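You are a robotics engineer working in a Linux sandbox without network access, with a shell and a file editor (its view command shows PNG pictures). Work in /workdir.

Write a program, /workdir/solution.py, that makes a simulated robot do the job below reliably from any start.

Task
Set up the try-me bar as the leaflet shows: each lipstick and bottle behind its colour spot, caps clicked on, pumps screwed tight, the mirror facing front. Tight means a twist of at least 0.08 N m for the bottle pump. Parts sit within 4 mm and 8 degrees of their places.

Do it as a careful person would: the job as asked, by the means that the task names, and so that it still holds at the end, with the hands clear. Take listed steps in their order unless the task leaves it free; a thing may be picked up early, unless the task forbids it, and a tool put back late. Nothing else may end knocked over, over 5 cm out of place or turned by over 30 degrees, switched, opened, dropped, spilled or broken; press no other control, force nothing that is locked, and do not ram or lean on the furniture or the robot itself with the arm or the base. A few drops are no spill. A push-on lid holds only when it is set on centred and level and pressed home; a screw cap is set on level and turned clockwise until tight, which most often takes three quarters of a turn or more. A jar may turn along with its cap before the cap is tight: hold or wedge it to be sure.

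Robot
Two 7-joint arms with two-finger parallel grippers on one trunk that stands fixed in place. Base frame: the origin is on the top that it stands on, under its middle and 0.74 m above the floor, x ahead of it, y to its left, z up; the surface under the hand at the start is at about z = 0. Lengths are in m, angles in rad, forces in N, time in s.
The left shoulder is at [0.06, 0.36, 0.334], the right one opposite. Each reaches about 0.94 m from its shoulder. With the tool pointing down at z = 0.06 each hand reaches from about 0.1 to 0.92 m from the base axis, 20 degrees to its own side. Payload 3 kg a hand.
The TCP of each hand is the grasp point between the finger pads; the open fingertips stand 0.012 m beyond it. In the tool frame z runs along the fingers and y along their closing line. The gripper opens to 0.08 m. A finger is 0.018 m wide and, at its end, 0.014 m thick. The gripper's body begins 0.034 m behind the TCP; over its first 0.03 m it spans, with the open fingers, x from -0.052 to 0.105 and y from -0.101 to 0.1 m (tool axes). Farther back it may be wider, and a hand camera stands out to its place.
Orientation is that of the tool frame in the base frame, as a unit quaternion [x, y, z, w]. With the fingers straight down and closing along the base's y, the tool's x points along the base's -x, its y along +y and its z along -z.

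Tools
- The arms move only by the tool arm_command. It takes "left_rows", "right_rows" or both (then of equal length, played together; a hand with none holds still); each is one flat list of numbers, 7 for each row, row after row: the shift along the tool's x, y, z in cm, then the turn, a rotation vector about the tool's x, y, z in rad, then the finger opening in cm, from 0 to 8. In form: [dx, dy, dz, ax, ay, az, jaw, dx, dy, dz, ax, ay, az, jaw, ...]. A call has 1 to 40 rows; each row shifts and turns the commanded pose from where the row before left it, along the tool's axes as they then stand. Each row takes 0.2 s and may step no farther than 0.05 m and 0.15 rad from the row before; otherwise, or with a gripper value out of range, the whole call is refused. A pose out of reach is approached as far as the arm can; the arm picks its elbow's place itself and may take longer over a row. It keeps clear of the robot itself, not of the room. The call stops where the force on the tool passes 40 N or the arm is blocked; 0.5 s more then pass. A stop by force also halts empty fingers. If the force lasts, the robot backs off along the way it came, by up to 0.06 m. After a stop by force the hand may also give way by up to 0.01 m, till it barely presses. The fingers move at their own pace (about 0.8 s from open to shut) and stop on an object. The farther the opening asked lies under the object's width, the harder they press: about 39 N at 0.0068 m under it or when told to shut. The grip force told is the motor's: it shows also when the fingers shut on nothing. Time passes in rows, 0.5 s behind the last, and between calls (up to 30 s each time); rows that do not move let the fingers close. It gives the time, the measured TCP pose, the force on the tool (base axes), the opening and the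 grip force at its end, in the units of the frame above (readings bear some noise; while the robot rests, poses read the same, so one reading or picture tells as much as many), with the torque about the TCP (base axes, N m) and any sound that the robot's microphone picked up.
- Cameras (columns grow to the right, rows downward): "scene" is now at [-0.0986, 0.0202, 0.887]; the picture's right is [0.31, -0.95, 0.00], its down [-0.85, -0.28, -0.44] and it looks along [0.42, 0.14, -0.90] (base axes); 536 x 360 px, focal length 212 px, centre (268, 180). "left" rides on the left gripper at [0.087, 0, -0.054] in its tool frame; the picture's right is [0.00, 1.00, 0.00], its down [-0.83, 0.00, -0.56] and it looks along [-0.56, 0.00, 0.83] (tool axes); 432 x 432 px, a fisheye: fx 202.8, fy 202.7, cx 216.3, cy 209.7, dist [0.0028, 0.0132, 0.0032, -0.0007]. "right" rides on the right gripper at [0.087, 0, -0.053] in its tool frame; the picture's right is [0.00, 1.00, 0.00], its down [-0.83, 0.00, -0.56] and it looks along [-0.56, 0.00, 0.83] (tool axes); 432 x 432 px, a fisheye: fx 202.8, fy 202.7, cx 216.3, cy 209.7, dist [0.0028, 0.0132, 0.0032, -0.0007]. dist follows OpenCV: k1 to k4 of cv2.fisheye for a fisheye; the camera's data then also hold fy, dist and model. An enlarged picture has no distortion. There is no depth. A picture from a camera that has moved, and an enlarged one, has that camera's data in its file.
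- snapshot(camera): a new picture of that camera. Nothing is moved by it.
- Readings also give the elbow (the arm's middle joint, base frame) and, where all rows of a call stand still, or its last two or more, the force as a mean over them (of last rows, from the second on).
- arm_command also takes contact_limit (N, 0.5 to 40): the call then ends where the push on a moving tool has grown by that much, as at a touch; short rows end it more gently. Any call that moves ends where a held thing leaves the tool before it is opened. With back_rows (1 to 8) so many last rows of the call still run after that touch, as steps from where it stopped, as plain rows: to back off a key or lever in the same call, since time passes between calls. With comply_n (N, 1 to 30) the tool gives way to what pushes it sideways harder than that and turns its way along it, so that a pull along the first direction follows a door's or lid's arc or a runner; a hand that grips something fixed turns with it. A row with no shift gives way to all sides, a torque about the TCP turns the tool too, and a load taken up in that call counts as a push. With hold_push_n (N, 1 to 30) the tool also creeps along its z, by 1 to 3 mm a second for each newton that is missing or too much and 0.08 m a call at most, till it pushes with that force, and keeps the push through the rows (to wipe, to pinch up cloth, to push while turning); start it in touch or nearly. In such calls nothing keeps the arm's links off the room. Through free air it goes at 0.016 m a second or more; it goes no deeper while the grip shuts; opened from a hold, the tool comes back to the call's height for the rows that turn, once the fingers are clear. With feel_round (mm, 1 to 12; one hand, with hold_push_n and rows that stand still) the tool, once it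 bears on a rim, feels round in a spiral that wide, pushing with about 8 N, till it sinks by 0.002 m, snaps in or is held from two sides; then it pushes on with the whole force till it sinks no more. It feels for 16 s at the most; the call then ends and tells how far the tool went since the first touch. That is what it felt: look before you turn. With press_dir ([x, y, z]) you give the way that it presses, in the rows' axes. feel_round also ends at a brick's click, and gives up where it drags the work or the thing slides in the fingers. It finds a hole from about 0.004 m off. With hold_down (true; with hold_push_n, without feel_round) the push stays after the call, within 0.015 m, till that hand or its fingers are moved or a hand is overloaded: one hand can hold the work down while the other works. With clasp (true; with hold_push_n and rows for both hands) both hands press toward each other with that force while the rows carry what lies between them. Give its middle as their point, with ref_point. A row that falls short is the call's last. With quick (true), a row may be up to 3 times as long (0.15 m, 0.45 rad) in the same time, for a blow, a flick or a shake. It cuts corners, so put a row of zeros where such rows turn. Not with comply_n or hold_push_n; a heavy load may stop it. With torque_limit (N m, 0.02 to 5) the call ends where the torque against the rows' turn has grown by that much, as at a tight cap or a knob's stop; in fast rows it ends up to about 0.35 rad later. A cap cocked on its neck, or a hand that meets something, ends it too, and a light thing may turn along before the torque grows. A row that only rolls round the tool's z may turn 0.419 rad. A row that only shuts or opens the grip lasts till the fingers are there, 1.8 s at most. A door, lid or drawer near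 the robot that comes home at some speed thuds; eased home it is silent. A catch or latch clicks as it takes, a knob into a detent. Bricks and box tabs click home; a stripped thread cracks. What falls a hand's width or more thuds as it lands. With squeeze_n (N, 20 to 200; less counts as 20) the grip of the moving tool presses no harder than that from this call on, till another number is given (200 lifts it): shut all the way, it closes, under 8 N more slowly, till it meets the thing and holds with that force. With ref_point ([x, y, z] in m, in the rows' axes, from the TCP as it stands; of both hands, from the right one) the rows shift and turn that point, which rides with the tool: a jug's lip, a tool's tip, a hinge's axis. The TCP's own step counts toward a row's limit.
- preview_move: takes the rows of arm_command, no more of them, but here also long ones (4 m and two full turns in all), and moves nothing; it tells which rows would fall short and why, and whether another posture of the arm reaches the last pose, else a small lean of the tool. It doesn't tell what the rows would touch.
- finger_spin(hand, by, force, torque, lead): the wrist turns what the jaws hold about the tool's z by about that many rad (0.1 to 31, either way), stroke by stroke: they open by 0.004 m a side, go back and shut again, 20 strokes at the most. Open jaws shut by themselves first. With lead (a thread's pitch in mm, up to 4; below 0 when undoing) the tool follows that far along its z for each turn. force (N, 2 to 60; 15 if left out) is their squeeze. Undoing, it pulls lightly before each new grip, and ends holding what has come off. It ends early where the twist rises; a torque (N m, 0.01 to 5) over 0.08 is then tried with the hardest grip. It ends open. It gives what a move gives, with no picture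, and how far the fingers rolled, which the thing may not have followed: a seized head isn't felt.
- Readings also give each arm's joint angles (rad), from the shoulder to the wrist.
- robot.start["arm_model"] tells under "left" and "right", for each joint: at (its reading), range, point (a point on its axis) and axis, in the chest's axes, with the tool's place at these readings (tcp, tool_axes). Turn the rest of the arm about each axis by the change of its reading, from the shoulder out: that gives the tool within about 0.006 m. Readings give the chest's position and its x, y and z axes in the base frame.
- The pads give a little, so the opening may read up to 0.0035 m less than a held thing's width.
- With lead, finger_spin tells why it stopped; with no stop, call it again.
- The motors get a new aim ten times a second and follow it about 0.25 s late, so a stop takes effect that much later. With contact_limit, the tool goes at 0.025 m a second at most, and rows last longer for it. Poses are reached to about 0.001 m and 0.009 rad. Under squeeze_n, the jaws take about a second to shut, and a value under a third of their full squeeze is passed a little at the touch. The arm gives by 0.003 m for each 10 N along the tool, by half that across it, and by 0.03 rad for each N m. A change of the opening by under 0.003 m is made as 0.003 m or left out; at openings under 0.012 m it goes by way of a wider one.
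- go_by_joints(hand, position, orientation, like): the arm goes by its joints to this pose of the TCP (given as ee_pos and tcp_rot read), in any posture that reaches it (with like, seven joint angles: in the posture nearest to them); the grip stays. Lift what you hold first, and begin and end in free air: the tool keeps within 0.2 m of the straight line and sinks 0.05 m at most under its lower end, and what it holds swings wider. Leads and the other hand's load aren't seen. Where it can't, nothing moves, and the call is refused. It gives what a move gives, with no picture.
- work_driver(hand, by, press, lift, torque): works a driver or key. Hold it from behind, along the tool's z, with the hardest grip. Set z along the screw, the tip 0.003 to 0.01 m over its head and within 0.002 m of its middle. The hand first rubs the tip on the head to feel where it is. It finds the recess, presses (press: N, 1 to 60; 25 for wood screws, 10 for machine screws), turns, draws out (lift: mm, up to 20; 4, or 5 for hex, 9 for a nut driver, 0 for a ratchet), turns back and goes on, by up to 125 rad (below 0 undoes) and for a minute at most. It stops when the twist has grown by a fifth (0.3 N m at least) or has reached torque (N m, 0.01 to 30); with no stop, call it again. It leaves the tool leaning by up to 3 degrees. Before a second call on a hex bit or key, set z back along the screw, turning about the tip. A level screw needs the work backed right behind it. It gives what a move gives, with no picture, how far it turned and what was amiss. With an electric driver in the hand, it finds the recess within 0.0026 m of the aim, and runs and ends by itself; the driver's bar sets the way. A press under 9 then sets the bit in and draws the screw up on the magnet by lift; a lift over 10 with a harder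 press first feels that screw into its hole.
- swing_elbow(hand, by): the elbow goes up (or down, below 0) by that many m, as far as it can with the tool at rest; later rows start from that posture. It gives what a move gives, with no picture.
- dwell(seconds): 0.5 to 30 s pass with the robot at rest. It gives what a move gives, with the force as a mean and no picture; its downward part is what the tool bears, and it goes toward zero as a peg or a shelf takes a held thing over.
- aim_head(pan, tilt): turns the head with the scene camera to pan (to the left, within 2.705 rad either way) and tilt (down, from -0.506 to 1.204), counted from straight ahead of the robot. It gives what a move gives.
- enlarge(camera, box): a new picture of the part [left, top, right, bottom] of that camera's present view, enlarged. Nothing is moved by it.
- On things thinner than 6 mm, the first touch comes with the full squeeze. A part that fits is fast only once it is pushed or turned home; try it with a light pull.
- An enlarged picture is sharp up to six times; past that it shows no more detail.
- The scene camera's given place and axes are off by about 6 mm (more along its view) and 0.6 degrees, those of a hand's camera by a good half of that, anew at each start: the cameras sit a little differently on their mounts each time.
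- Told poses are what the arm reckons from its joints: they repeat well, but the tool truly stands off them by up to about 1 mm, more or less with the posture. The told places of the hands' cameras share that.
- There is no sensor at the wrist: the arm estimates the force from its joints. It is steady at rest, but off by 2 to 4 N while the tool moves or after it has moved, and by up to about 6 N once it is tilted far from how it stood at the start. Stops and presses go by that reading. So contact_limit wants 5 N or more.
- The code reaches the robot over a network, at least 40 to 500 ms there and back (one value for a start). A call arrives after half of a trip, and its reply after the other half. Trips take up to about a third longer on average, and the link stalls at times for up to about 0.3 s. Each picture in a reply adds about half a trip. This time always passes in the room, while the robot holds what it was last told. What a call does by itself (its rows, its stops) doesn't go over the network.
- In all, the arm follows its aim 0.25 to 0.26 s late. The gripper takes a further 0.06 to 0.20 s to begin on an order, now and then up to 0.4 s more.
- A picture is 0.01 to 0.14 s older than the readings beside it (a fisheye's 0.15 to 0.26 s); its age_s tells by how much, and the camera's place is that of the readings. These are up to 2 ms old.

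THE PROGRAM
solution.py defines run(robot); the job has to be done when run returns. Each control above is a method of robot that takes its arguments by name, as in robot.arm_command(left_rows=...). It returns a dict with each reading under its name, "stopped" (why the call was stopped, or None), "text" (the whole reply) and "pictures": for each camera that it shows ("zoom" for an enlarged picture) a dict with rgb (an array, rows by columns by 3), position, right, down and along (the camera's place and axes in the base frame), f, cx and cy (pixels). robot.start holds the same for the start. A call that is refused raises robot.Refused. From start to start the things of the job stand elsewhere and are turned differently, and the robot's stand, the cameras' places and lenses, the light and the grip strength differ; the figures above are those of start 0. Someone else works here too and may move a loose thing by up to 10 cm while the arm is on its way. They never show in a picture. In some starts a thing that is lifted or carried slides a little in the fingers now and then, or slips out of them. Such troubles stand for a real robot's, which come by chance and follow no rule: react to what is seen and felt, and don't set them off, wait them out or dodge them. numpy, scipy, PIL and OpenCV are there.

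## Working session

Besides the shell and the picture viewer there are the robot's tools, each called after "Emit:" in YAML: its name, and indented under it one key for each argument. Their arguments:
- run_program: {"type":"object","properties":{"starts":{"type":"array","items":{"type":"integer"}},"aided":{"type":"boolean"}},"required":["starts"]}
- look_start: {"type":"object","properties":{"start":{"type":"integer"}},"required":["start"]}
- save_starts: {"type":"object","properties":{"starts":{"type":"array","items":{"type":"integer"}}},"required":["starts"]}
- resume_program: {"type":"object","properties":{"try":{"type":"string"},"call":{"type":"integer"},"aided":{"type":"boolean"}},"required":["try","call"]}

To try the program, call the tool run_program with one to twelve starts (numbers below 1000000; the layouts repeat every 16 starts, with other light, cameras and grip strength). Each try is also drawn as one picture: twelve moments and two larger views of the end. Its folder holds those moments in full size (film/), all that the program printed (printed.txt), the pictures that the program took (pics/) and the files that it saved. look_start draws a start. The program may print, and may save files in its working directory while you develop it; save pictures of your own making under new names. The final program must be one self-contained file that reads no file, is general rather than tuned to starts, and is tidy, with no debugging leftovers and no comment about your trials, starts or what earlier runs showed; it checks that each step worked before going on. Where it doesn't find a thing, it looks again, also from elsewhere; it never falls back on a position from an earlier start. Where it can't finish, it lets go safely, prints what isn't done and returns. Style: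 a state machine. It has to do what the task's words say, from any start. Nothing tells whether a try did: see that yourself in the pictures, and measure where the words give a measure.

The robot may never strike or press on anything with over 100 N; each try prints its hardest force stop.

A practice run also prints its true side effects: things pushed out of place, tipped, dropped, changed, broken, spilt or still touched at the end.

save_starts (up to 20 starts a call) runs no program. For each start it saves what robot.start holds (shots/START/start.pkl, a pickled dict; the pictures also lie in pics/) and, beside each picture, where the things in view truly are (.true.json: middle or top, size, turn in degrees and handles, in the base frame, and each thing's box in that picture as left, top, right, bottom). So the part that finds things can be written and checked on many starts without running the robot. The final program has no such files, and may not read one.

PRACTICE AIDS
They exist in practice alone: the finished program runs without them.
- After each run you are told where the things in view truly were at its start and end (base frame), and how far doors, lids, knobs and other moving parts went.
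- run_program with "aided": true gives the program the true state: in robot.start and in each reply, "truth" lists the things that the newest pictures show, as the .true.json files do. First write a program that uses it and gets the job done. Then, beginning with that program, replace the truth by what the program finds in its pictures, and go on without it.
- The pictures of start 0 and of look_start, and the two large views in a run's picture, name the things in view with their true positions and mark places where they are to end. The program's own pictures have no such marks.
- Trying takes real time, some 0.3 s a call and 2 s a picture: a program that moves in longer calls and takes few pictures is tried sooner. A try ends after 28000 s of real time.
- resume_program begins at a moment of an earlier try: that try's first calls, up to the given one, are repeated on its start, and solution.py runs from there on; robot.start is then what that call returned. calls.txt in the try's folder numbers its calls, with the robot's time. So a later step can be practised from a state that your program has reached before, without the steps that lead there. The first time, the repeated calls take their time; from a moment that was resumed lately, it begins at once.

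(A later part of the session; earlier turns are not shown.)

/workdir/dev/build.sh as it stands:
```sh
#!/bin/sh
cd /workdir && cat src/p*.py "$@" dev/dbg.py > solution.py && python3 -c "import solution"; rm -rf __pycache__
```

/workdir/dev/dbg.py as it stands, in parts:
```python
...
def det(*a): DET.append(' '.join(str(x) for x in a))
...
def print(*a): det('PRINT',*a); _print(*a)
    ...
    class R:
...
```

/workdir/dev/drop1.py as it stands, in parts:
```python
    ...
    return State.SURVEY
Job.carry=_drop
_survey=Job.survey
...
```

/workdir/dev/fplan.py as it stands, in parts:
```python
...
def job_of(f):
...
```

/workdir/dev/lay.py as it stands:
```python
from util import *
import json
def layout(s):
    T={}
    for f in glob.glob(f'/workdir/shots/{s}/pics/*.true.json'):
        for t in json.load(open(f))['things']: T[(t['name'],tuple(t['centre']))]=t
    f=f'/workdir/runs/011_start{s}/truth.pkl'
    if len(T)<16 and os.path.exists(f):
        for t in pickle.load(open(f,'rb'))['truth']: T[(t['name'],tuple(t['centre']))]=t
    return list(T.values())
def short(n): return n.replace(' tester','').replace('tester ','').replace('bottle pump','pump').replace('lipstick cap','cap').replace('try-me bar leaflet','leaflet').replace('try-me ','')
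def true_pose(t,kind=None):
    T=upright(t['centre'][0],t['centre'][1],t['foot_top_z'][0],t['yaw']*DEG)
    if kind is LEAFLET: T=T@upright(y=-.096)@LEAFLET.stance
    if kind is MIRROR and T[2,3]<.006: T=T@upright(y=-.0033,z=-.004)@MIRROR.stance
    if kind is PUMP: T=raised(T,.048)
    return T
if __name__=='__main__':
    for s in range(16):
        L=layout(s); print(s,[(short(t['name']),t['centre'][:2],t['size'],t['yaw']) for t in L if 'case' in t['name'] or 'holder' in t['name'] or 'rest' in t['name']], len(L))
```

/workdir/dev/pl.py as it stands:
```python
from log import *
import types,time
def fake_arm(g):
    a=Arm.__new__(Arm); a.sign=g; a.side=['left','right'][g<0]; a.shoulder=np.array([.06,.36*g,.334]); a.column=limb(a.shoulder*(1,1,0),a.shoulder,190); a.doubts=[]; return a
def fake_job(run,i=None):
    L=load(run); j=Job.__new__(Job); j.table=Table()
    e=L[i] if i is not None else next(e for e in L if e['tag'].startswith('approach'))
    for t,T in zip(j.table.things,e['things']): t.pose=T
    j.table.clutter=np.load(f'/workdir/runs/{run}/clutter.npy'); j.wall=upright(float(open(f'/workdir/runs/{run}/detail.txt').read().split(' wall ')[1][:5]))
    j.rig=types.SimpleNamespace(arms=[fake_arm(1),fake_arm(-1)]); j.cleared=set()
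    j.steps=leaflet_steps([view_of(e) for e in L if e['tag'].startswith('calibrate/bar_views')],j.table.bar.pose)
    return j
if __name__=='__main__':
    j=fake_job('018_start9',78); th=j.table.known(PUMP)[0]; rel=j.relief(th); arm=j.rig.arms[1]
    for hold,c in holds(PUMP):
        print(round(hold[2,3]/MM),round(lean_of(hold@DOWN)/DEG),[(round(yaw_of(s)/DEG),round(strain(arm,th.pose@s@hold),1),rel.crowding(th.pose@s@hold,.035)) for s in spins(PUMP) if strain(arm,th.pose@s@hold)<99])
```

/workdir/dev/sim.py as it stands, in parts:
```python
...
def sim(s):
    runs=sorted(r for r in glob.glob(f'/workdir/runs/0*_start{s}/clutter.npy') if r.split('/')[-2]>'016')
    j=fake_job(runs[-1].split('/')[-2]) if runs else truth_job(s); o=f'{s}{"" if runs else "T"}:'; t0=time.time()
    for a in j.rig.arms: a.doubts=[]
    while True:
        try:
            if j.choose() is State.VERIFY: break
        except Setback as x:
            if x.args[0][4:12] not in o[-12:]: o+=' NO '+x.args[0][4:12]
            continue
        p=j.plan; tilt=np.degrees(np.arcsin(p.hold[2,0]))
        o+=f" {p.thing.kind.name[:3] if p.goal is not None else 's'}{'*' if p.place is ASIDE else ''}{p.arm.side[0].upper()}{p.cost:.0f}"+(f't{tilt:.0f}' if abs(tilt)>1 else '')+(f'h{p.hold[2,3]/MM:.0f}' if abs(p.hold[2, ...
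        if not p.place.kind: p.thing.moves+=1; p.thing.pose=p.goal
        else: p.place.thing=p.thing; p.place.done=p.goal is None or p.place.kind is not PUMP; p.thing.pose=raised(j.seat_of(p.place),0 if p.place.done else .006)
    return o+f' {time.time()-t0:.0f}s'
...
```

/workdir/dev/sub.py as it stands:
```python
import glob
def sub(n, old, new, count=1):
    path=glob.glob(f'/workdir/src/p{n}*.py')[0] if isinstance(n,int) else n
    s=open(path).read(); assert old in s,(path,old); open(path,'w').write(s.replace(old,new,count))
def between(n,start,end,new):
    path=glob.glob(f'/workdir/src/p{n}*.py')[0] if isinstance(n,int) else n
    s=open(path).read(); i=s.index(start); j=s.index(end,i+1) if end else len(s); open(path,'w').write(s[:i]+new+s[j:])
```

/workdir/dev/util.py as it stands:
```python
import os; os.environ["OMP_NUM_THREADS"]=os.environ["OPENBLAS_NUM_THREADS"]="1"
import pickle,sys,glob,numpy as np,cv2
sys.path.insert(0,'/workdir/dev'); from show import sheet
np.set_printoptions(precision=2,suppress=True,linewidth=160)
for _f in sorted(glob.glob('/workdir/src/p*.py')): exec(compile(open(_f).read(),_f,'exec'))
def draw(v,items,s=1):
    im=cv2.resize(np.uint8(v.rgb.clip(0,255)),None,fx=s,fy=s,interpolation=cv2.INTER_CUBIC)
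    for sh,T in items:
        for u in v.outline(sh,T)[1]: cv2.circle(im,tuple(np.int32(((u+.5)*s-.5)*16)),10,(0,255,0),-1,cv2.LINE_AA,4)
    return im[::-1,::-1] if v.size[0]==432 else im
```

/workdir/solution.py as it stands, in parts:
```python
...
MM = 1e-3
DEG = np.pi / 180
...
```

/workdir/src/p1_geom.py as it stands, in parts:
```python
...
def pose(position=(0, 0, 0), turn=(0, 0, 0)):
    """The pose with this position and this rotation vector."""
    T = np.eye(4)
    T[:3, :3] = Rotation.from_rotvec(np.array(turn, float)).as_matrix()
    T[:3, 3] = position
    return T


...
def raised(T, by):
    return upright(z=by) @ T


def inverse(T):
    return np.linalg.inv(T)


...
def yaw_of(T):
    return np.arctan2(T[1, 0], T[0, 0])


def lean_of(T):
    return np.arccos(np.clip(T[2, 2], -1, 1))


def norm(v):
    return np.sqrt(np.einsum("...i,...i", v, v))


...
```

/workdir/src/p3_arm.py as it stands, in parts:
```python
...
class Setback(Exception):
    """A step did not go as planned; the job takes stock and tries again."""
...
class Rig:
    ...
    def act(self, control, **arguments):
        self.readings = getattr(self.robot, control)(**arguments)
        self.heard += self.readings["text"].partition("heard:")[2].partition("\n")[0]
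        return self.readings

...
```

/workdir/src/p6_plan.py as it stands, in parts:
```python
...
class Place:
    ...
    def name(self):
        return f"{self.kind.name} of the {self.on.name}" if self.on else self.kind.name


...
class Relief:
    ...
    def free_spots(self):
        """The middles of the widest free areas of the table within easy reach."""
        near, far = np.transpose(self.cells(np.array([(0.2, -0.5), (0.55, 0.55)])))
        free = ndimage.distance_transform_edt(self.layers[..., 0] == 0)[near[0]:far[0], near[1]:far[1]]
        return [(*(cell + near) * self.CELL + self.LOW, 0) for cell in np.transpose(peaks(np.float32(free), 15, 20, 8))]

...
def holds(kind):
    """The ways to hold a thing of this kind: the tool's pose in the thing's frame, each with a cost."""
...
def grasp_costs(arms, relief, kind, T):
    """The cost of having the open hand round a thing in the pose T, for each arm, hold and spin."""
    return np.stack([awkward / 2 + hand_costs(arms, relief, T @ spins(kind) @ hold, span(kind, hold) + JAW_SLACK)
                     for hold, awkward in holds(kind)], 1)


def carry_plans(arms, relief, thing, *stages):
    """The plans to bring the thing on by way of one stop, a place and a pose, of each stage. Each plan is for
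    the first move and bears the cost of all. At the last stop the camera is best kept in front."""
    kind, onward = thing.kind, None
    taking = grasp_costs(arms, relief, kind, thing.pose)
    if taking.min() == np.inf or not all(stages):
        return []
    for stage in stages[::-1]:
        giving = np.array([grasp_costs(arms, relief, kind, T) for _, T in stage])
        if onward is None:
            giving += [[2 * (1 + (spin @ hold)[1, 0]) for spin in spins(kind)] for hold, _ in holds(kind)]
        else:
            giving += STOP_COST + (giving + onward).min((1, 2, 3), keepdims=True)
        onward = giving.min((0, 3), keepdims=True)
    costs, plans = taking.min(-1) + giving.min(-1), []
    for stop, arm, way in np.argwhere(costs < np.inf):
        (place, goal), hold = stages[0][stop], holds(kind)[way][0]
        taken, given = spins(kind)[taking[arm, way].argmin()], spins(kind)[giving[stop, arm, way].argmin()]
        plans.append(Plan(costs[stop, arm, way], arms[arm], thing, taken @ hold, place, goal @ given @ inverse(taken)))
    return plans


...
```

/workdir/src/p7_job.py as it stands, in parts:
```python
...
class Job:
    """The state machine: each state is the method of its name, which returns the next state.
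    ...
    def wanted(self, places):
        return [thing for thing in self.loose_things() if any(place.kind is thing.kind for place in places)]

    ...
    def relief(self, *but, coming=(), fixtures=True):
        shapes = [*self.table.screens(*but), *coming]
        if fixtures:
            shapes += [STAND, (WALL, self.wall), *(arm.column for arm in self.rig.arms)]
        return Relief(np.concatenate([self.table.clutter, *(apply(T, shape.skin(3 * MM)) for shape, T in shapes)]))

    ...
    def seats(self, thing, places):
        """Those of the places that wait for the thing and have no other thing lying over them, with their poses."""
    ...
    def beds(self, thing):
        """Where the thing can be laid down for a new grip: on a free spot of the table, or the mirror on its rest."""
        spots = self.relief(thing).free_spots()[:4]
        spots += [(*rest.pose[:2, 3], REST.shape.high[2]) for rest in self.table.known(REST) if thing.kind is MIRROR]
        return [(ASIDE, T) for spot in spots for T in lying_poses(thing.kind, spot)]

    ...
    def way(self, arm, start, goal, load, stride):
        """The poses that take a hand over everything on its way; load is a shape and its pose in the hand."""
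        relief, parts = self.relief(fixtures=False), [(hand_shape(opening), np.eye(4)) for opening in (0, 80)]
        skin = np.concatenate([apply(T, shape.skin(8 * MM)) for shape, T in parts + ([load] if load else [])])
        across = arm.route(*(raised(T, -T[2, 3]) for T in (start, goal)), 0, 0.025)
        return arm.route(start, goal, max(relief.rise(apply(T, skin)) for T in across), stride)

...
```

```bash
cd /workdir/dev; cat > f8.py <<'EOF'
from fplan import *
for f in sys.argv[1:]:
    j,th=job_of(glob.glob(f'cases/*{f}*.res')[0]); k=th.kind; rel=j.relief(th); arms=j.rig.arms
    print(f,'bar',np.round(j.table.bar.pose[:2,3],3),round(yaw_of(j.table.bar.pose)/DEG),'seats',[np.round(T[:3,3],3) for p,T in j.seats(th,j.places)],'spots',np.round(rel.free_spots(),2)[:4,:2].tolist())
    def tilts(c): return sorted({(int(round(np.degrees(np.arctan2(np.hypot(h[0,2],h[1,2])*np.sign(h[2,0]),-h[2,2])))),a.side[0]) for ai,a in enumerate(arms) for (h,_),x in zip(holds(k),c[ai].min(-1)) if x<np.inf})
    fm=lambda l:' '.join(f'{a}{b}' for a,b in l)
    print(' take',fm(tilts(grasp_costs(arms,rel,k,th.pose))))
    for p,T in j.seats(th,j.places): print(' seat',fm(tilts(grasp_costs(arms,rel,k,T))))
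    print(' beds',fm(tilts(np.min([grasp_costs(arms,rel,k,T) for p,T in j.beds(th)],0))))
EOF
python3 f8.py 20_087 19_072 30_072 25_071 18_100 17_072 16_072 24_052
```

```text
20_087 bar [ 0.35 -0.01] -111 seats [array([0.43, 0.08, 0.07]), array([0.4 , 0.02, 0.07])] spots [[0.34, 0.55], [0.46, 0.55], [0.55, -0.49], [0.55, -0.42]]
 take -138l -138r -122l -122r -106l -106r -90l -90r -74l -74r 74l 74r 90l 90r 106l 106r 122l 122r 138l 138r
 seat -12l -12r 0l 0r 12l 12r 24l 24r 36l 36r 48l 48r
 seat -12l -12r 0l 0r 12l 12r 24l 24r 36l 36r 48l 48r
 beds -122l -122r -106l -106r -90l -90r -74l -74r -58l -58r -50l -50r -42l -42r 58l 58r 74l 74r 90l 90r 106l 106r 122l 122r 138l 138r
19_072 bar [0.35 0.05] -87 seats [array([0.38, 0.16, 0.07]), array([0.39, 0.1 , 0.07])] spots [[0.22, 0.55], [0.55, 0.55], [0.55, -0.32], [0.55, 0.47]]
 take -90l -90r -74l -74r 74l 74r 90l 90r 106l 106r
 seat -12l -12r 0l 0r 12l 12r 24l 24r 36l 36r 48l 48r
 seat -12l -12r 0l 0r 12l 12r 24l 24r 36l 36r 48l 48r
 beds -122l -122r -106l -106r -90l -90r -74l -74r -58l -58r -50l -50r -42l 58l 58r 74l 74r 90l 90r 106l 106r 122l 122r 138l 138r
30_072 bar [0.37 0.02] -92 seats [array([0.41, 0.13, 0.07]), array([0.41, 0.06, 0.07])] spots [[0.24, 0.55], [0.55, -0.27], [0.55, 0.55], [0.45, -0.24]]
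 take -122l -122r -106l -106r -90l -74l 90r 106r 122r 138l 138r
 seat -12l -12r 0l 0r 12l 12r 24l 24r 36l 36r 48l 48r
 seat -12l -12r 0l 0r 12l 12r 24l 24r 36l 36r 48l 48r
 beds -122l -122r -106l -106r -90l -90r -74l -74r -58l -58r -50l -50r -42l -42r 58l 58r 74l 74r 90l 90r 106l 106r 122l 122r 138l 138r
25_071 bar [ 0.35 -0.02] -112 seats [array([0.43, 0.07, 0.07]), array([0.4 , 0.01, 0.07])] spots [[0.52, 0.55], [0.23, 0.55], [0.55, -0.39], [0.55, -0.49]]
 take -138l -138r -122l -122r 138r
 seat -12l -12r 0l 0r 12l 12r 24l 24r 36l 36r 48l 48r
 seat -12l -12r 0l 0r 12l 12r 24l 24r 36l 36r 48l 48r
 beds -122l -122r -106l -106r -90l -90r -74l -74r -58l -58r -50l -50r -42l -42r 58l 58r 74l 74r 90l 90r 106l 106r 122l 122r 138l 138r
18_100 bar [0.37 0.03] -92 seats [array([0.41, 0.14, 0.07]), array([0.41, 0.08, 0.07])] spots [[0.27, 0.55], [0.55, 0.55], [0.39, -0.25], [0.2, -0.12]]
 take -122l -122r -106l -106r -90l -90r -74l -74r -58l -58r -50l -42l 58l 58r 74l 74r 90l 90r 106l 106r 122l 122r
 seat -12l -12r 0l 0r 12l 12r 24l 24r 36l 36r 48l 48r
 seat -58l -58r -50l -50r -42l -42r -34l -34r -12l -12r 0l 0r 12l 12r 24l 24r 34l 34r 36l 36r 42l 42r 48l 48r 50l 50r 58l 58r
 beds -122l -122r -106l -106r -90l -90r -74l -74r -58l -58r -50l -42l 58l 58r 74l 74r 90l 90r 106l 106r 122l 122r 138l 138r
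17_072 bar [0.37 0.1 ] -84 seats [array([0.39, 0.21, 0.07]), array([0.4 , 0.15, 0.07])] spots [[0.55, 0.54], [0.38, -0.19], [0.2, 0.55], [0.55, -0.26]]
 take -106r 106l
 seat -12l -12r 0l 0r 12l 12r 24l 24r 36l 36r 48l 48r 58r
 seat -12l -12r 0l 0r 12l 12r 24l 24r 36l 36r 48l 48r
 beds -122l -122r -106l -106r -90l -90r -74l -74r -58l -58r -50l -50r -42l -42r 58l 58r 74l 74r 90l 90r 106l 106r 122l 122r 138l 138r
16_072 bar [0.37 0.04] -95 seats [array([0.42, 0.14, 0.07]), array([0.41, 0.08, 0.07])] spots [[0.23, 0.55], [0.55, -0.23], [0.38, -0.24], [0.28, 0.36]]
 take 
 seat -12l -12r 0l 0r 12l 12r 24l 24r 36l 36r 48l 48r
 seat -12l -12r 0l 0r 12l 12r 24l 24r 36l 36r 48l 48r
 beds -122l -122r -106l -106r -90l -90r -74l -74r -58l -58r -50l -50r -42l -42r 58l 58r 74l 74r 90l 90r 106l 106r 122l 122r 138l 138r
24_052 bar [0.39 0.02] -87 seats [array([0.42, 0.13, 0.07]), array([0.43, 0.07, 0.07])] spots [[0.52, 0.55], [0.2, 0.55], [0.24, 0.32], [0.55, -0.32]]
 take 
 seat -12l -12r 0l 0r 12l 12r 24l 24r 36l 36r 48l 48r
 seat -12l -12r 0l 0r 12l 12r 24l 24r 36l 36r 48l 48r
 beds -122l -122r -106l -106r -90l -90r -74l -74r -58l -50l -42l 58l 74l 74r 90l 90r 106l 106r 122l 122r 138l
```

```bash
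cd /workdir/dev; python3 - <<'EOF'
from sub import *
sub(6,"grasp_costs(arms, relief, kind, T) for _, T in stage])","grasp_costs(arms, relief, kind, raised(T, place.loose)) for place, T in stage])")
EOF
python3 fplan.py "*pump"; python3 f8.py 17_113 25_149 19_111; time python3 sim.py "range(16)"
```

```text
{'pecan bottle': 40, 'buff bottle': 40, 'ruby lipstick': 72, 'coral lipstick': 72, 'petal lipstick': 72, 'plum lipstick': 72, 'pump': 54, 'mirror': 314, 'swab pot': 36, 'cap': 84}
18_100_pump 93 pumL24 lean51/42 h12 w25 1s
24_052_pump 93 pum DRAG[-23  13]L24 lean0/0 h8 w25 2s
17_072_pump 97 pum_L52 lean9/16 h12 w25 4s
17_052_pump 180 pum DRAG[ -9 -22]R21 lean0/0 h-60 w25 3s
20_087_pump 95 pum_L51 lean11/16 h12 w25 4s
16_072_pump 93 pum DRAG[ 21 -17]R17 lean0/0 h8 w25 3s
16_091_pump 93 cap*R61 lean0/0 h40 w20 20s
19_072_pump 93 pum_L52 lean3/0 h12 w25 4s
24_096_pump 92 pum DRAG[-12  33]R52 lean0/0 h9 w25 1s
20_068_pump 86 pum DRAG[-30  20]R28 lean0/0 h12 w25 3s
19_052_pump 90 pumL31 lean32/58 h12 w25 1s
30_072_pump 119 pum_L52 lean13/16 h12 w25 4s
25_071_pump 179 pum_L59 lean58/32 h12 w25 4s
17_113 bar [0.37 0.1 ] -84 seats [array([0.42, 0.07, 0.01])] spots [[0.55, 0.54], [0.38, -0.18], [0.55, -0.2], [0.2, 0.55]]
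 take -58l -50l -42l -34l
 seat -58l -58r -50l -50r -42l -42r -34l -34r -12l -12r 0l 0r 12l 12r 24l 24r 34l 34r 36l 36r 42l 42r 48l 48r 50l 50r 58l 58r
 beds -122l -122r -106l -106r -90l -90r -74l -74r -58l -58r -50l -50r -42l -42r -34l 50l 50r 58l 58r 74l 74r 90l 90r 106l 106r 122l 122r 138l 138r
25_149 bar [ 0.35 -0.02] -112 seats [array([ 0.38, -0.07,  0.01])] spots [[0.52, 0.55], [0.23, 0.55], [0.55, -0.39], [0.55, -0.49]]
 take -138l -122l 122l 122r 138l
 seat -58r -50l -50r -42l -42r -34l -34r -12l -12r 0l 0r 12l 12r 24l 24r 34l 34r 36l 36r 42l 42r 48l 48r 50l 50r 58l 58r
 beds -122l -122r -106l -106r -90l -90r -74l -74r -58l -58r -50l -50r -42l -42r -34l -34r 50l 50r 58l 58r 74l 74r 90l 90r 106l 106r 122l 122r 138l 138r
19_111 bar [0.35 0.05] -87 seats [array([0.4 , 0.02, 0.01])] spots [[0.53, -0.24], [0.22, 0.55], [0.55, 0.55], [0.55, 0.47]]
 take -106r -90l -90r 90l 106l
 seat -58l -58r -50l -50r -42l -42r -34l -34r -12l -12r 0l 0r 12l 12r 24l 24r 34l 34r 36l 36r 42l 42r 48l 48r 50l 50r 58l 58r
 beds -122l -122r -106l -106r -90l -90r -74l -74r -58l -58r -50l -50r -42l -42r -34l -34r 50l 50r 58l 58r 74l 74r 90l 90r 106l 106r 122l 122r 138l 138rmultiprocessing.pool.RemoteTraceback: 
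"""
Traceback (most recent call last):
  File "/workdir/dev/sim.py", line 17, in sim
    j=fake_job(runs[-1].split('/')[-2]) if runs else truth_job(s); o=f'{s}{"" if runs else "T"}:'; t0=time.time()
      ~~~~~~~~^^^^^^^^^^^^^^^^^^^^^^^^^
  File "/workdir/dev/pl.py", line 11, in fake_job
    j.steps=leaflet_steps([view_of(e) for e in L if e['tag'].startswith('calibrate/bar_views')],j.table.bar.pose)
            ~~~~~~~~~~~~~^^^^^^^^^^^^^^^^^^^^^^^^^^^^^^^^^^^^^^^^^^^^^^^^^^^^^^^^^^^^^^^^^^^^^^^^^^^^^^^^^^^^^^^^
  File "/workdir/src/p6_plan.py", line 45, in leaflet_steps
    bottles = [pocket(kind, x, 40, 10) for kind, x in zip(spot_order(views, bar, BOTTLES, SPOT_PLACES[4:]), BOTTLE_COLUMNS)]
                                                          ~~~~~~~~~~^^^^^^^^^^^^^^^^^^^^^^^^^^^^^^^^^^^^^^
  File "/workdir/src/p5_find.py", line 87, in spot_order
    return [kinds[k] for k in linear_sum_assignment(np.log(np.transpose(matches) + 1e-9), maximize=True)[1]]
                              ~~~~~~~~~~~~~~~~~~~~~^^^^^^^^^^^^^^^^^^^^^^^^^^^^^^^^^^^^^^^^^^^^^^^^^^^^^
ValueError: expected a matrix (2-D array), got a 1 array
"""

The above exception was the direct cause of the following exception:

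Traceback (most recent call last):
  File "/workdir/dev/sim.py", line 34, in <module>
    with Pool(2) as p: print('\n'.join(p.map(sim,eval(sys.argv[1]),1)))
                                       ~~~~~^^^^^^^^^^^^^^^^^^^^^^^^^
ValueError: expected a matrix (2-D array), got a 1 array

real	7m23.545s
user	13m39.375s
sys	0m0.552s
```

```bash
cd /workdir/dev; sed -i "s/r.split('\/')\[-2\]>'016'/r.split('\/')[-2][:3]=='021'/" sim.py; (python3 sim.py "range(16)" > /tmp/sim.txt 2>&1 &); cat > drop2.py <<'EOF'

# ---- dev harness: drop things on purpose
import random as _random
TRUTH=('inspect','measure_load')
_carry=Job.carry
CHANCE={'bottle':.3,'pump':.5,'pot':.4,'mirror':.5,'lipstick':.25,'cap':.25}
def _truth(j):
    out=[]
    for cam in ('scene','left','right') if 'truth' in j.rig.robot.start else ():
        for t in j.rig.robot.snapshot(camera=cam)['truth']:
            if not any(t['name']==u['name'] and norm(np.array(t['centre'])-u['centre'])<.004 for u in out): out.append(t)
    return out
def _lying(j): return ' '.join(f"{t['name'].split()[0][:3]}.{t['name'].split()[-1][:3]}{np.round(np.array(t['centre'])/MM,1)}/{t['tilt']}" for t in _truth(j) if t['tilt']>7 and t['name'].split()[-1] in('bottle','pump','pot','mirror','lipstick','cap'))
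def _drop(j):
    p=j.plan; arm=p.arm; R=j.__dict__.setdefault('rnd',_random.Random(int(j.table.bar.pose[0,3]*1e8)))
    kind=p.thing.kind; n=j.__dict__.setdefault('carried',[]); w=kind.name.split()[-1]
    first=p.thing not in n; n.append(p.thing)
    if not first or p.thing.moves or lean_of(p.thing.trace)>.2 or R.random()>CHANCE[w]: return _carry(j)
    path=j.way(arm,arm.aim,raised(p.goal,p.place.entry+20*MM)@inverse(j.in_hand),(kind.shape,j.in_hand),0.035)
    k=min(R.choice([1,1,2,2,3,4,5,6,8,10]),len(path)-1); path=path[:k+2]
    rows=arm.rows(path); r=list(rows.values())[0]
    for i in range(k,len(path)): r[7*i+6]=min(p.width*100+.6,8)
    j.rig.act('arm_command',**rows); arm.aim=arm.tool; j.rig.act('dwell',seconds=3)
    print('DROP',kind.name,'row',k,_lying(j))
    raise Setback('lost')
Job.carry=_drop
_choose=Job.choose
def choose(j):
    if any(t.fallen for t in j.wanted(j.places)): det('  TRUE',_lying(j))
    return _choose(j)
Job.choose=choose
EOF
sed 's/^Job.carry=_drop//' drop2.py > watch.py; ./build.sh dev/watch.py; grep -n DROP ../runs/022_start16/printed.txt | cut -c1-200; grep -n "dwell" ../runs/022_start16/calls.txt | cut -c1-100; grep -n DROP ../runs/022_start24/printed.txt | cut -c1-200; grep -n "dwell" ../runs/022_start24/calls.txt | cut -c1-100
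```

```text
1:DROP swab pot row 7 of 9 [('swab ', [0.547, -0.2, 0.018], 90)]
2:DROP pump row 6 of 8 [('bottl', [0.448, -0.152, 0.014], 93)]
3:DROP pump row 11 of 13 [('lipst', [0.248, -0.025, 0.021], 0), ('bottl', [0.225, -0.051, 0.014], 93)]
4:DROP cap row 2 of 4 [('lipst', [0.241, 0.038, 0.011], 90)]
137:137 305.5 s dwell
247:247 538.1 s dwell
319:319 695.3 s dwell
389:389 849.6 s dwell
1:DROP pump row 12 of 14 [('bottl', [0.373, 0.15, 0.046], 93)]
2:DROP plum lipstick row 6 of 8 [('plum ', [0.27, 0.158, 0.035], 0)]
3:DROP pump row 5 of 7 [('bottl', [0.469, -0.204, 0.014], 93)]
4:DROP swab pot row 5 of 7 [('plum ', [0.415, -0.24, 0.01], 90), ('swab ', [0.403, -0.144, 0.018], 90)]
5:DROP mirror row 10 of 12 [('teste', [0.437, 0.226, 0.02], 80)]
6:DROP ruby lipstick row 5 of 7 [('ruby ', [0.457, 0.374, 0.035], 0)]
10:DROP cap row 10 of 11 [('lipst', [0.361, 0.05, 0.074], 0)]
161:161 307.2 s dwell
240:240 455.3 s dwell
347:347 659.2 s dwell
419:419 798.4 s dwell
509:509 969.2 s dwell
586:586 1111.3 s dwell
830:830 1592.9 s dwell
```

Emit:
resume_program:
  try: "022_start16"
  call: 319
  aided: true

```text
start 16: the program ran to its end; ended at 3446 s after 1212 calls; force stops 0; side effects: none; picture: runs/023_start16/film.png
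truly, at the start (base frame, m): try-me bar middle [0.369, 0.036, 0.016], turned -95.0 degrees; ruby tester lipstick middle [0.454, 0.269, 0.035], turned -114.0 degrees; coral tester lipstick middle [0.334, 0.216, 0.035], turned -17.0 degrees; petal tester lipstick middle [0.386, 0.258, 0.035], turned -124.0 degrees; plum tester lipstick middle [0.253, 0.235, 0.035], turned -99.0 degrees; buff tester bottle middle [0.543, -0.147, 0.037], turned -104.0 degrees; pecan tester bottle middle [0.318, -0.178, 0.037], turned 139.0 degrees; tester mirror middle [0.416, 0.469, 0.067], turned -95.0 degrees; swab pot middle [0.607, -0.157, 0.039], turned 51.0 degrees; lipstick cap middle [0.248, 0.11, 0.021], turned 140.0 degrees; lipstick cap middle [0.215, 0.054, 0.021], turned 85.0 degrees; lipstick cap middle [0.25, -0.031, 0.021], turned 82.0 degrees; bottle pump middle [0.185, -0.155, 0.052], turned -52.0 degrees; bottle pump middle [0.224, -0.206, 0.052], turned -52.0 degrees; try-me bar leaflet middle [0.589, 0.127, 0.133], turned -90.0 degrees; mirror rest middle [0.413, 0.469, 0.011], turned -95.0 degrees
truly, at the end (base frame, m): try-me bar middle [0.369, 0.036, 0.016], turned -95.0 degrees; ruby tester lipstick middle [0.35, 0.137, 0.051], turned -95.0 degrees; coral tester lipstick middle [0.344, 0.072, 0.051], turned 85.0 degrees; petal tester lipstick middle [0.338, 0.006, 0.051], turned 175.0 degrees; plum tester lipstick middle [0.334, -0.06, 0.051], turned 85.0 degrees; buff tester bottle middle [0.418, 0.145, 0.047], turned -93.0 degrees; pecan tester bottle middle [0.413, 0.079, 0.047], turned -93.0 degrees; tester mirror middle [0.418, -0.003, 0.073], turned -95.0 degrees; swab pot middle [0.4, -0.079, 0.051], turned -103.0 degrees; lipstick cap middle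 [0.338, 0.006, 0.073], turned 132.0 degrees; lipstick cap middle [0.344, 0.072, 0.073], turned -129.0 degrees; lipstick cap middle [0.334, -0.06, 0.073], turned -132.0 degrees; lipstick cap middle [0.35, 0.137, 0.073], turned -116.0 degrees; bottle pump middle [0.413, 0.079, 0.068], turned -88.0 degrees; bottle pump middle [0.418, 0.145, 0.068], turned 154.0 degrees
examine: the cap is not in sight
seat: the pump does not go down into its place
seat: the pump does not go down into its place
seat: the pump does not go down into its place
seat: the pump does not go down into its place
reach: the cap is not where it should be
verify: the pump of the pecan bottle is no longer in its place
choose: the pump is not in sight, or not in reach
choose: the pump is not in sight, or not in reach
Not done: pump of the pecan bottle
```

```bash
cd /workdir; grep -v "^    t=.*\(by\|lead\)" runs/023_start16/detail.txt | grep -v "seen#" | cut -c1-210 | sed -n 1,150p; cat /tmp/sim.txt
```

```text
survey t=865.9 wall 0.736 bar[369  35] lea[492 125] pec[412  78] buf[418 144] rub[453 269] cor[333 215] pet[385 257] plu[252 234] pum LOST pum LOST pum LOST mir[412 469] mir[412 468] swa LOST cap LOST cap[214  
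  round#25+4 pump lead [ 435 -154   16] like 0.64 at [ 447.3 -151.5   13.4] lean 93 axis [-1.    0.06 -0.05] cpu 5
  round#29+4 pump lead [240 -54  16] like 0.58 at [224.  -50.7  13.4] lean 93 axis [ 0.99  0.16 -0.04] cpu 5
  round#33+4 swab pot lead [ 520 -214   16] like 0.75 at [ 545.9 -200.9   18.2] lean 90 axis [-0.83 -0.55 -0.01] cpu 4
  round#37+4 cap lead [250 -14   4] like 0.35 at [248.3 -25.   20.4] lean 0 axis [0. 0. 1.] cpu 2
  round#41+4 cap lead [290  80  82] like 0.05 at [267.7  68.1  81.7] lean 136 axis [ 0.44  0.54 -0.72] cpu 1
  round#45+4 cap lead [ 560 -580   70] like 0.06 at [ 551.1 -583.7   54. ] lean 121 axis [-0.82  0.25 -0.51] cpu 1
PRINT examine: the cap is not in sight
survey t=1175.2 wall 0.736 bar[369  35] lea[492 125] pec[412  78] buf[418 144] rub[453 269] cor[333 215] pet[385 257] plu[252 234] pum LOST pum[ 442 -151] pum[228 -50] mir[412 469] mir[412 468] swa[ 578 -178] c
  TRUE swa.pot[ 547. -200.   18.]/90 bot.pum[225. -51.  14.]/93 bot.pum[ 448. -152.   14.]/93
== t=1175.2 swab pot->aside left cost 32.2 h48 tilt58 w36 at [ 579. -179.] cpu 2.0 FALLEN 90 lean 32/58 to [548. 548.   0.]
  close#63 reach share 0.57 [ 1.7 -0.5 -1.1][0.3 0.  0.5]
  close#64 reach share 0.59 [ 0.3 -0.3 -0.2][0. 0. 0.]
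    t=1214.2 l {'contact': 6} p=[ 538.4 -206.4   18.1] F=[-1.9, 1.9, 1.7] o=45.5/0.1  
    t=1218.4 l {'squeeze': 25} p=[ 537.5 -207.6   18. ] F=[-1.4, 2.9, 2.1] o=35.2/24.3  
  grip#65 [-3.   0.5  1.7][-0.  0.  0.]
      true-nominal (cam,y,up) [ 0.8  0.4 -2.7] tilt 0 nominal tilt 0.3
  load#66 [ 0.1 -0.5  0.1][-0.  0.  0.]
    t=1231.2 l {'contact': 6} p=[548.4 548.6  68.9] F=[-1.9, 1.4, 1.9] o=35.2/23.9  
    t=1239.7 l {'contact': 6} p=[548.2 548.4  50.8] F=[-1.5, 1.9, 1.9] o=35.2/24.0 TOUCH 
  short -0.7
    t=1241.2 l {'squeeze': 200} p=[548.2 548.3  50.8] F=[-1.8, 1.7, 1.3] o=46.0/0.1  
  close#67 inspect share 0.70 [ 0.3 -1.3  0.4][-0.  0.  0.]
  TRUE bot.pum[225. -51.  14.]/93 bot.pum[ 448. -152.   14.]/93
== t=1242.8 pump->drag right cost 16.8 h9 tilt12 w25 at [ 443. -151.] cpu 2.7 FALLEN 93 lean 0/0 to [ 465. -168.   13.]
  close#69 drag share 0.64 [ 0.5 -0.7 -0. ][-0.  0. -0.]
    t=1281.3 r {'contact': 6} p=[ 434.  -148.    37.9] F=[-0.6, 0.1, 2.2] o=0.0/29.3 TOUCH 
  short 0.4
    t=1285.0 r {'hold_pu': 6} p=[ 455.  -165.3   36.9] F=[-1.5, 0.4, 3.7] o=0.0/28.6  
  round#70+4 pump lead [ 469 -168   13] like 0.67 at [ 446.6 -156.2   13.6] lean 93 axis [-1.    0.02 -0.05] cpu 4
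  TRUE bot.pum[225. -51.  14.]/93 bot.pum[ 447. -156.   14.]/93
== t=1322.7 pump->drag right cost 15.8 h8 tilt-1 w25 at [ 442. -156.] cpu 2.8 FALLEN 93 lean 0/0 to [ 464. -174.   13.]
  close#75 drag share 0.65 [ 0.4 -1.1 -0. ][0.  0.  0.2]
    t=1368.0 r {'contact': 6} p=[ 433.8 -151.2   37.7] F=[-1.5, -1.2, 2.0] o=0.0/29.7 TOUCH 
  short 0.1
    t=1371.9 r {'hold_pu': 6} p=[ 455.5 -169.5   37.1] F=[-3.6, 0.7, 6.0] o=0.0/29.4  
  round#76+4 pump lead [ 468 -174   13] like 0.66 at [ 445.4 -159.9   13.7] lean 93 axis [-1.    0.02 -0.06] cpu 5
  TRUE bot.pum[225. -51.  14.]/93 bot.pum[ 446. -160.   14.]/93
== t=1410.2 pump->bed right cost 75.1 h12 tilt58 w25 at [ 441. -160.] cpu 3.9 FALLEN 93 lean 29/32 to [ 550. -236.   13.]
  close#81 reach share 0.70 [-0.  -0.7 -0. ][ 0.1  0.  -0.1]
    t=1453.4 r {'contact': 6} p=[ 428.1 -159.8   18.8] F=[-2.0, -0.6, 2.2] o=35.0/0.0  
    t=1460.3 r {'squeeze': 200} p=[ 429.6 -159.6   18.2] F=[-1.7, -1.7, 1.6] o=24.4/42.0  
  grip#82 [ 0.5 -0.8  0.3][ 0.  0. -0.]
  MOVED swab pot [0.55 0.55 0.04] tilt 0 from [array([ 0.55, -0.2 ,  0.02])] seen at seat/measure_load 83
      true-nominal (cam,y,up) [ 0.8 -0.3  0.3] tilt 89 nominal tilt 89.8
  load#83 [-0.  -0.6  0. ][ 0.  0. -0.]
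    t=1470.3 r {'contact': 6} p=[ 555.  -247.3   33.9] F=[-1.4, -2.1, -1.3] o=24.4/41.8  
    t=1475.5 r {'contact': 6} p=[ 554.8 -246.8   17.8] F=[-1.1, -1.1, -0.2] o=24.4/42.0 TOUCH 
  short -0.1
    t=1476.9 r {'squeeze': 200} p=[ 554.8 -246.9   17.7] F=[-0.9, -1.3, -0.4] o=35.4/0.1  
  round#84+4 pump lead [ 548 -231   12] like 0.63 at [ 542.8 -237.1   13.9] lean 94 axis [ 0.51 -0.86 -0.07] cpu 5
  TRUE bot.pum[225. -51.  14.]/93 bot.pum[ 543. -237.   14.]/94
== t=1500.0 pump->pump of the pecan bottle right cost 27.0 h12 tilt-50 w25 at [ 545. -241.] cpu 0.9 FALLEN 94 lean 44/50 to [413.  78.  72.]
  close#89 reach share 0.68 [ 0.7 -0.5  0.6][ 0.2  0.  -0.3]
    t=1536.1 r {'contact': 6} p=[ 551.2 -251.7   17.5] F=[-3.0, 3.2, 2.3] o=35.4/0.0  
    t=1543.3 r {'squeeze': 200} p=[ 550.9 -250.7   18.8] F=[-2.2, 1.7, 1.4] o=24.6/41.6  
  grip#90 [-0.5 -0.   0.2][ 0.  0. -0.]
      true-nominal (cam,y,up) [-0.4 -0.8  0.7] tilt 0 nominal tilt 0.3
  load#91 [-0.4 -0.   0.5][0. 0. 0.]
  bar#92 share 0.66 [ 1.   0.1 -1.2][-0.5 -0.  -0.4]
    t=1559.0 r {'contact': 6} p=[404.2  77.5 126.5] F=[1.2, 3.8, -1.4] o=24.6/42.2 stopped in row 12 (right hand): the arm was blocked (arm near the robot's body); the commanded pose is now the measured one ['s
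    t=1561.1 r {'contact': 9} p=[404.3  77.1 124.5] F=[1.2, 2.7, -1.0] o=24.6/42.1 stopped in row 3 (right hand): the arm was blocked (arm near the robot's body); the commanded pose is now the measured one ['st
PRINT seat: the pump does not go down into its place
    t=1562.3 r {'squeeze': 200} p=[404.3  77.1 124.5] F=[1.2, 2.7, -1.0] o=24.6/41.9  ['stops so far: 2']
    t=1564.6 r {} p=[406.5  77.2 162.3] F=[-0.5, 3.6, -2.1] o=24.6/42.3  ['stops so far: 2']
      true-nominal (cam,y,up) [-1.3 -0.7  0.2] tilt 0 nominal tilt 0.2
  load#93 [-1.5 -0.6  1.8][-0.  0. -0.]
  bar#94 share 0.67 [ 0.9  0.1 -1.1][-0.6 -0.  -0.5]
    t=1567.5 r {} p=[402.7  77.4 146.8] F=[1.0, 2.9, -0.9] o=24.6/41.8  ['stops so far: 2']
    t=1574.0 r {'contact': 6} p=[403.5  77.2 120.7] F=[1.0, 4.0, -0.6] o=24.6/42.1  ['stops so far: 2']
    t=1576.8 r {'contact': 9} p=[403.6  77.2 120.7] F=[0.5, 3.5, -1.0] o=24.6/41.9 stopped in row 3 (right hand): the arm was blocked (arm near the robot's body); the commanded pose is now the measured one ['st
PRINT seat: the pump does not go down into its place
    t=1578.0 r {'squeeze': 200} p=[403.6  77.2 120.6] F=[0.5, 3.5, -0.9] o=24.6/42.0  ['stops so far: 3']
    t=1585.3 r {} p=[ 550.3 -251.3   58.6] F=[-1.8, 2.2, 1.7] o=24.6/41.8  ['stops so far: 3']
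      true-nominal (cam,y,up) [-0.3 -0.3 -0.1] tilt 94 nominal tilt 93.3
  load#95 [0.3 0.  0.3][ 0.  0. -0.]
    t=1587.6 r {} p=[ 550.7 -251.1   42.9] F=[-2.3, 2.8, 2.3] o=24.6/41.9  ['stops so far: 3']
    t=1589.4 r {'contact': 6} p=[ 550.9 -251.3   34.9] F=[-3.6, 2.9, 2.5] o=24.6/41.5  ['stops so far: 3']
    t=1590.7 r {} p=[ 550.8 -251.2   35. ] F=[-3.6, 2.9, 2.6] o=24.6/42.1  ['stops so far: 3']
    t=1593.6 r {'contact': 6} p=[ 551.3 -251.1   18.9] F=[-3.1, 2.2, 3.8] o=24.6/41.6 TOUCH ['stops so far: 3']
  short 0.1
    t=1595.1 r {'squeeze': 200} p=[ 550.1 -251.1   18.7] F=[-2.7, 2.3, 3.1] o=34.5/0.0  ['stops so far: 3']
    t=1596.7 r {} p=[ 550.7 -250.9   78.6] F=[-1.6, 3.0, 1.3] o=34.5/0.1  ['stops so far: 3']
    t=1600.4 r {} p=[ 532.6 -187.4  209.2] F=[-1.6, -0.5, 0.2] o=34.5/0.0  ['stops so far: 3']
    t=1604.8 r {} p=[ 492.  -236.8  209.3] F=[-0.8, 1.0, 0.0] o=34.5/0.1  ['stops so far: 3']
    t=1609.1 r {} p=[ 532.6 -286.   209.3] F=[-1.2, 0.2, 0.8] o=34.5/0.1  ['stops so far: 3']
    t=1613.5 r {} p=[ 588.9 -253.3  209.7] F=[-1.8, 0.5, -0.3] o=34.5/0.1  ['stops so far: 3']
  round#96+4 pump lead [ 542 -236   13] like 0.59 at [ 542.8 -237.5   13.9] lean 94 axis [ 0.52 -0.85 -0.07] cpu 5
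  TRUE bot.pum[225. -51.  14.]/93 bot.pum[ 543. -237.   14.]/94
== t=1613.5 pump->pump of the pecan bottle right cost 27.2 h12 tilt-50 w25 at [ 545. -241.] cpu 0.9 FALLEN 94 lean 44/50 to [413.  78.  72.]
    t=1628.0 r {} p=[ 531.1 -265.8  448.8] F=[-0.2, 0.3, 0.1] o=34.5/0.1  ['stops so far: 3']
    joints [ 1.8  0.8 -2.1  2.   0.7  1.6 -0.6]
    t=1633.0 r {} p=[463.2 -99.4 450.5] F=[-0.8, 1.1, -0.3] o=34.5/0.2  ['stops so far: 3']
  PREVIEW right hand would fall short: row 19, 20 (row 19: the arm would meet the robot's body; short by 0.008 m and 0.0 rad; another posture of the arm reaches the last pose)
  UNREACHABLE right [ 0.49  1.17 -2.04] rows 20
  TRUE bot.pum[225. -51.  14.]/93 bot.pum[ 543. -237.   14.]/94
== t=1633.0 pump->pump of the buff bottle right cost 27.3 h12 tilt-50 w25 at [ 545. -241.] cpu 1.0 FALLEN 94 lean 44/50 to [418. 144.  72.]
    t=1641.7 r {} p=[ 552.8 -251.3  279.5] F=[-2.5, 2.6, 1.8] o=34.5/0.0  ['stops so far: 3']
    t=1645.1 r {} p=[ 551.9 -250.6   62.4] F=[-2.9, 2.8, 1.9] o=34.5/0.0  ['stops so far: 3']
  close#101 reach share 0.65 [ 0.6 -0.5  0.6][ 0.3 -0.  -0.3]
    t=1646.9 r {} p=[ 551.8 -250.6   62.4] F=[-2.5, 2.3, 1.8] o=34.5/0.2  ['stops so far: 3']
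    t=1647.9 r {} p=[ 550.4 -250.9   63.4] F=[-2.4, 2.2, 1.4] o=34.5/0.1  ['stops so far: 3']
    t=1649.0 r {} p=[ 550.3 -251.4   63.1] F=[-3.1, 1.8, 1.2] o=34.5/0.0  ['stops so far: 3']
    t=1654.5 r {'contact': 6} p=[ 551.1 -252.2   16.8] F=[-1.9, 2.2, 3.3] o=34.5/0.1  ['stops so far: 3']
    t=1655.7 r {} p=[ 551.2 -252.2   17. ] F=[-1.8, 2.3, 3.2] o=34.5/0.1  ['stops so far: 3']
    t=1656.7 r {} p=[ 551.3 -252.3   18. ] F=[-1.7, 2.4, 2.8] o=34.5/0.0  ['stops so far: 3']
    t=1657.8 r {} p=[ 550.3 -251.3   19.1] F=[-3.3, 2.0, 1.2] o=34.5/0.0  ['stops so far: 3']
    t=1658.8 r {} p=[ 551.  -251.5   17.4] F=[-2.8, 1.6, 2.2] o=34.5/0.0  ['stops so far: 3']
    t=1660.0 r {} p=[ 550.3 -251.1   18.5] F=[-2.7, 2.1, 1.6] o=34.5/0.0  ['stops so far: 3']
    t=1661.5 r {'squeeze': 200} p=[ 550.3 -251.1   18.3] F=[-2.8, 2.0, 1.6] o=24.6/42.2  ['stops so far: 3']
  grip#102 [-0.7 -0.5 -0.8][-0.  0. -0.]
    t=1670.2 r {} p=[414.1 144.6 160.7] F=[0.3, 3.4, -0.9] o=24.6/41.7  ['stops so far: 3']
      true-nominal (cam,y,up) [0.5 0.3 0.8] tilt 2 nominal tilt 0.5
  load#103 [ 1.3 -0.2  1.1][-0.  0. -0.]
  bar#104 share 0.62 [ 0.6  0.5 -0.8][-0.4 -0.  -0.3]
    t=1673.1 r {} p=[412.9 144.8 146.2] F=[0.0, 2.7, 0.0] o=24.6/42.4  ['stops so far: 3']
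    t=1678.8 r {'contact': 6} p=[413.5 144.6 104.8] F=[0.7, 3.9, -1.2] o=24.6/41.6  ['stops so far: 3']
    t=1680.2 r {'contact': 9} p=[413.5 144.6 104.8] F=[0.7, 3.8, -1.1] o=24.6/41.9  ['stops so far: 3']
PRINT seat: the pump does not go down into its place
    t=1681.5 r {'squeeze': 200} p=[413.5 144.6 104.8] F=[0.7, 3.8, -1.2] o=24.6/41.9  ['stops so far: 3']
    t=1683.8 r {} p=[413.4 144.  161.3] F=[0.1, 3.4, -1.7] o=24.6/41.6  ['stops so far: 3']
      true-nominal (cam,y,up) [ 0.8 -0.1  1.2] tilt 1 nominal tilt 0.3
  load#105 [ 0.1  0.1 -0.1][0. 0. 0.]
  bar#106 share 0.66 [ 0.6  0.4 -0.7][-0.3 -0.  -0.2]
    t=1686.5 r {} p=[412.2 144.  145.8] F=[1.1, 3.1, -0.9] o=24.6/42.1  ['stops so far: 3']
    t=1692.2 r {'contact': 6} p=[412.8 144.  106.3] F=[0.5, 3.6, -0.8] o=24.6/41.9  ['stops so far: 3']
    t=1694.0 r {'contact': 9} p=[412.8 144.  106.2] F=[0.5, 3.5, -0.7] o=24.6/41.6  ['stops so far: 3']
PRINT seat: the pump does not go down into its place
    t=1695.3 r {'squeeze': 200} p=[412.8 144.  106.2] F=[0.5, 3.4, -0.7] o=24.6/42.0  ['stops so far: 3']
    t=1702.8 r {} p=[ 550.5 -250.1   57.8] F=[-2.1, 2.1, 1.8] o=24.6/42.0  ['stops so far: 3']
      true-nominal (cam,y,up) [-0.3 -0.2  0.7] tilt 95 nominal tilt 93.4
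  load#107 [ 0.8 -0.1  0.8][ 0.  0. -0.]
    t=1705.0 r {} p=[ 551.6 -251.    41.6] F=[-1.1, 2.6, 2.0] o=24.6/41.8  ['stops so far: 3']
    t=1706.9 r {'contact': 6} p=[ 551.5 -251.1   34.4] F=[-3.2, 1.9, 3.0] o=24.6/41.8  ['stops so far: 3']
    t=1708.2 r {} p=[ 551.5 -251.1   34.4] F=[-3.3, 2.0, 2.9] o=24.6/41.2  ['stops so far: 3']
    t=1709.2 r {} p=[ 551.5 -251.1   34.5] F=[-3.2, 2.0, 2.9] o=24.6/41.4  ['stops so far: 3']
    t=1710.3 r {} p=[ 550.6 -252.4   34.5] F=[-2.8, 2.8, 3.0] o=24.6/41.4  ['stops so far: 3']
    t=1711.3 r {} p=[ 550.4 -252.2   33.2] F=[-2.8, 2.6, 2.1] o=24.6/42.7  ['stops so far: 3']
    t=1712.3 r {} p=[ 551.5 -252.4   34.2] F=[-3.4, 2.6, 1.2] o=24.6/42.2  ['stops so far: 3']
    t=1715.4 r {'contact': 6} p=[ 550.9 -251.6   18.3] F=[-3.1, 1.7, 2.5] o=24.6/42.0 TOUCH ['stops so far: 3']
  short 0.0
    t=1716.8 r {'squeeze': 200} p=[ 550.9 -251.6   18.2] F=[-3.1, 1.5, 1.5] o=34.5/0.1  ['stops so far: 3']
    t=1718.5 r {} p=[ 550.7 -252.    77.8] F=[-2.9, 1.7, 1.7] o=34.5/0.0  ['stops so far: 3']
    t=1722.2 r {} p=[ 532.6 -188.7  209.6] F=[-0.1, -0.3, 0.2] o=34.5/0.1  ['stops so far: 3']
    t=1726.5 r {} p=[ 490.9 -237.7  209.9] F=[0.2, -0.4, 0.9] o=34.5/0.0  ['stops so far: 3']
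    t=1730.9 r {} p=[ 532.7 -287.7  210. ] F=[-0.2, 0.3, 0.6] o=34.5/0.1  ['stops so far: 3']
    t=1735.2 r {} p=[ 588.3 -256.   209.9] F=[-0.9, 0.5, 0.1] o=34.5/0.1  ['stops so far: 3']
  round#108+4 pump lead [ 541 -237   13] like 0.58 at [ 541.9 -238.1   14. ] lean 94 axis [ 0.54 -0.84 -0.07] cpu 6
  TRUE bot.pum[225. -51.  14.]/93 bot.pum[ 542. -238.   14.]/94
== t=1735.2 pump->pump of the buff bottle right cost 27.6 h12 tilt-50 w25 at [ 544. -242.] cpu 0.9 FALLEN 94 lean 44/50 to [418. 144.  72.]
0: pecR10t36 swa*R18t-12 bufR13t-12h60 pumL8h21 sL6 pumL9 NO pump is  swaR1 mirL3 petL3 pluR8 rubL12t-12 corR17t-12 capL7 capL7 capR7 capL8 101s
1T: bufR2 pecL3 pumL8h21 sL6 pumL8h21 sL6 swaR0 mirL6t-12 corR5 petL10 rubR13t24 pluR16 capL8 capL7 capL8 capR9 46s
2T: pecR0 bufR3 pumL8h21 sL6 pumL9h21 sL6 swaR0 mirL3 pluR5 petL6t-12 corR8 rubL15 capR8 capL8 capL7 capR9 66s
3: pecR1 bufR14t24 pumL7h21 sL6 pumL8h21 sL6 swaR0 mirL3 pluR5 corR12t-12 petR14 rubR12t-12 capR7 capL8 capR8 capR10 72s
4T: pecR3 bufR9t-12 pumL8h21 sL6 pumL9h21 sL6 swaR0 mirL3 petR3 pluR8t-12 rubR8 corR11t-12 capR8 capL8 NO cap is n 36s
5: rub*L2 pet*L8 pecL9t12 bufR10t24 pumL8h21 sL6 pumL9h21 sL6 swaR0 mirL3 petL1 pluR12t-12 corR12t-12 rubL14 capR8 capR10 capR10 capR11 53s
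6: pecR2 bufL9 pumR7h21 sL6 pumL9 sL6 swaR0 mirL3 petL5t-12 rubL7t-12 corR11t-12 pluR9 capL7 capR8 capR8 capR9 70s
7: pecR1 bufR10 pumL9h21 sL6 pumL12t12h21 sL6 swaR6t-12 mirL4 pluR3 rubL6t-12 petL13 corL13t12 capL6 capR7 capL8 capR9t12 107s
8T: bufR11h64 pecL4 pumL8h21 sL6 pumL8h21 sL6 swaR0 mirL9t36 corL3 rubL6t-12 petL9 pluR10t-12 NO cap is n 8s
9: pecR3t12 swa*R14 bufR15t36 pumL8h21 sL6 pumL9h21 sL6 swaR0 mirL3 petR3 pluL7 corR11t-12 rubL25 capL7 capR8 capL8 capR21t48h40 67s
10: pecR1 bufR16t24h60 pumR7h21 sL6 pumL8h21 sL6 swaR1 mirL3 petR4 corL10t-12 pluR12 NO ruby lip capL7 capR7 capR8 53s
11: pecR1 bufL4 pumL8h21 sL6 pumL12 sL6 swaR0 mirL13t24 petL2 pluR8 rubL8t12 corR11t-12 capL8 capR8 capR10t12 capL10 58s
12: pecR0 bufR3 pumL8h21 sL6 pumL9h21 sL6 swaR1 mirL3 pluR4 corR8t-12 petL12 rubL19t12 capL7 capL7 capR8 capR10t12 86s
13: pecL1 bufL14t12h60 pumL7h21 sL6 pumL8h21 sL6 swaR0 mirL12t12 petL1 rubR11t-12 pluR12 corR12t-12 capR8 capR9 capR9 capR12 113s
14: pecR8t12 bufR14t12h60 pumL9 sL6 pumL15t24h21 sL6 swaL5t12 mirL3 rubL7t-12 petR11 corR11t-12 pluL18t48 capR8 capR8 capL9 capR8 85s
15: bufR2 pecR11h60 pumL8h21 sL6 pumL8h21 sL6 swaR0 mirR6 pluR3 rubL5t-12 petL10 corR13t-12 capL11 capR8 capL18t48 capR20t48h40 110s
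```

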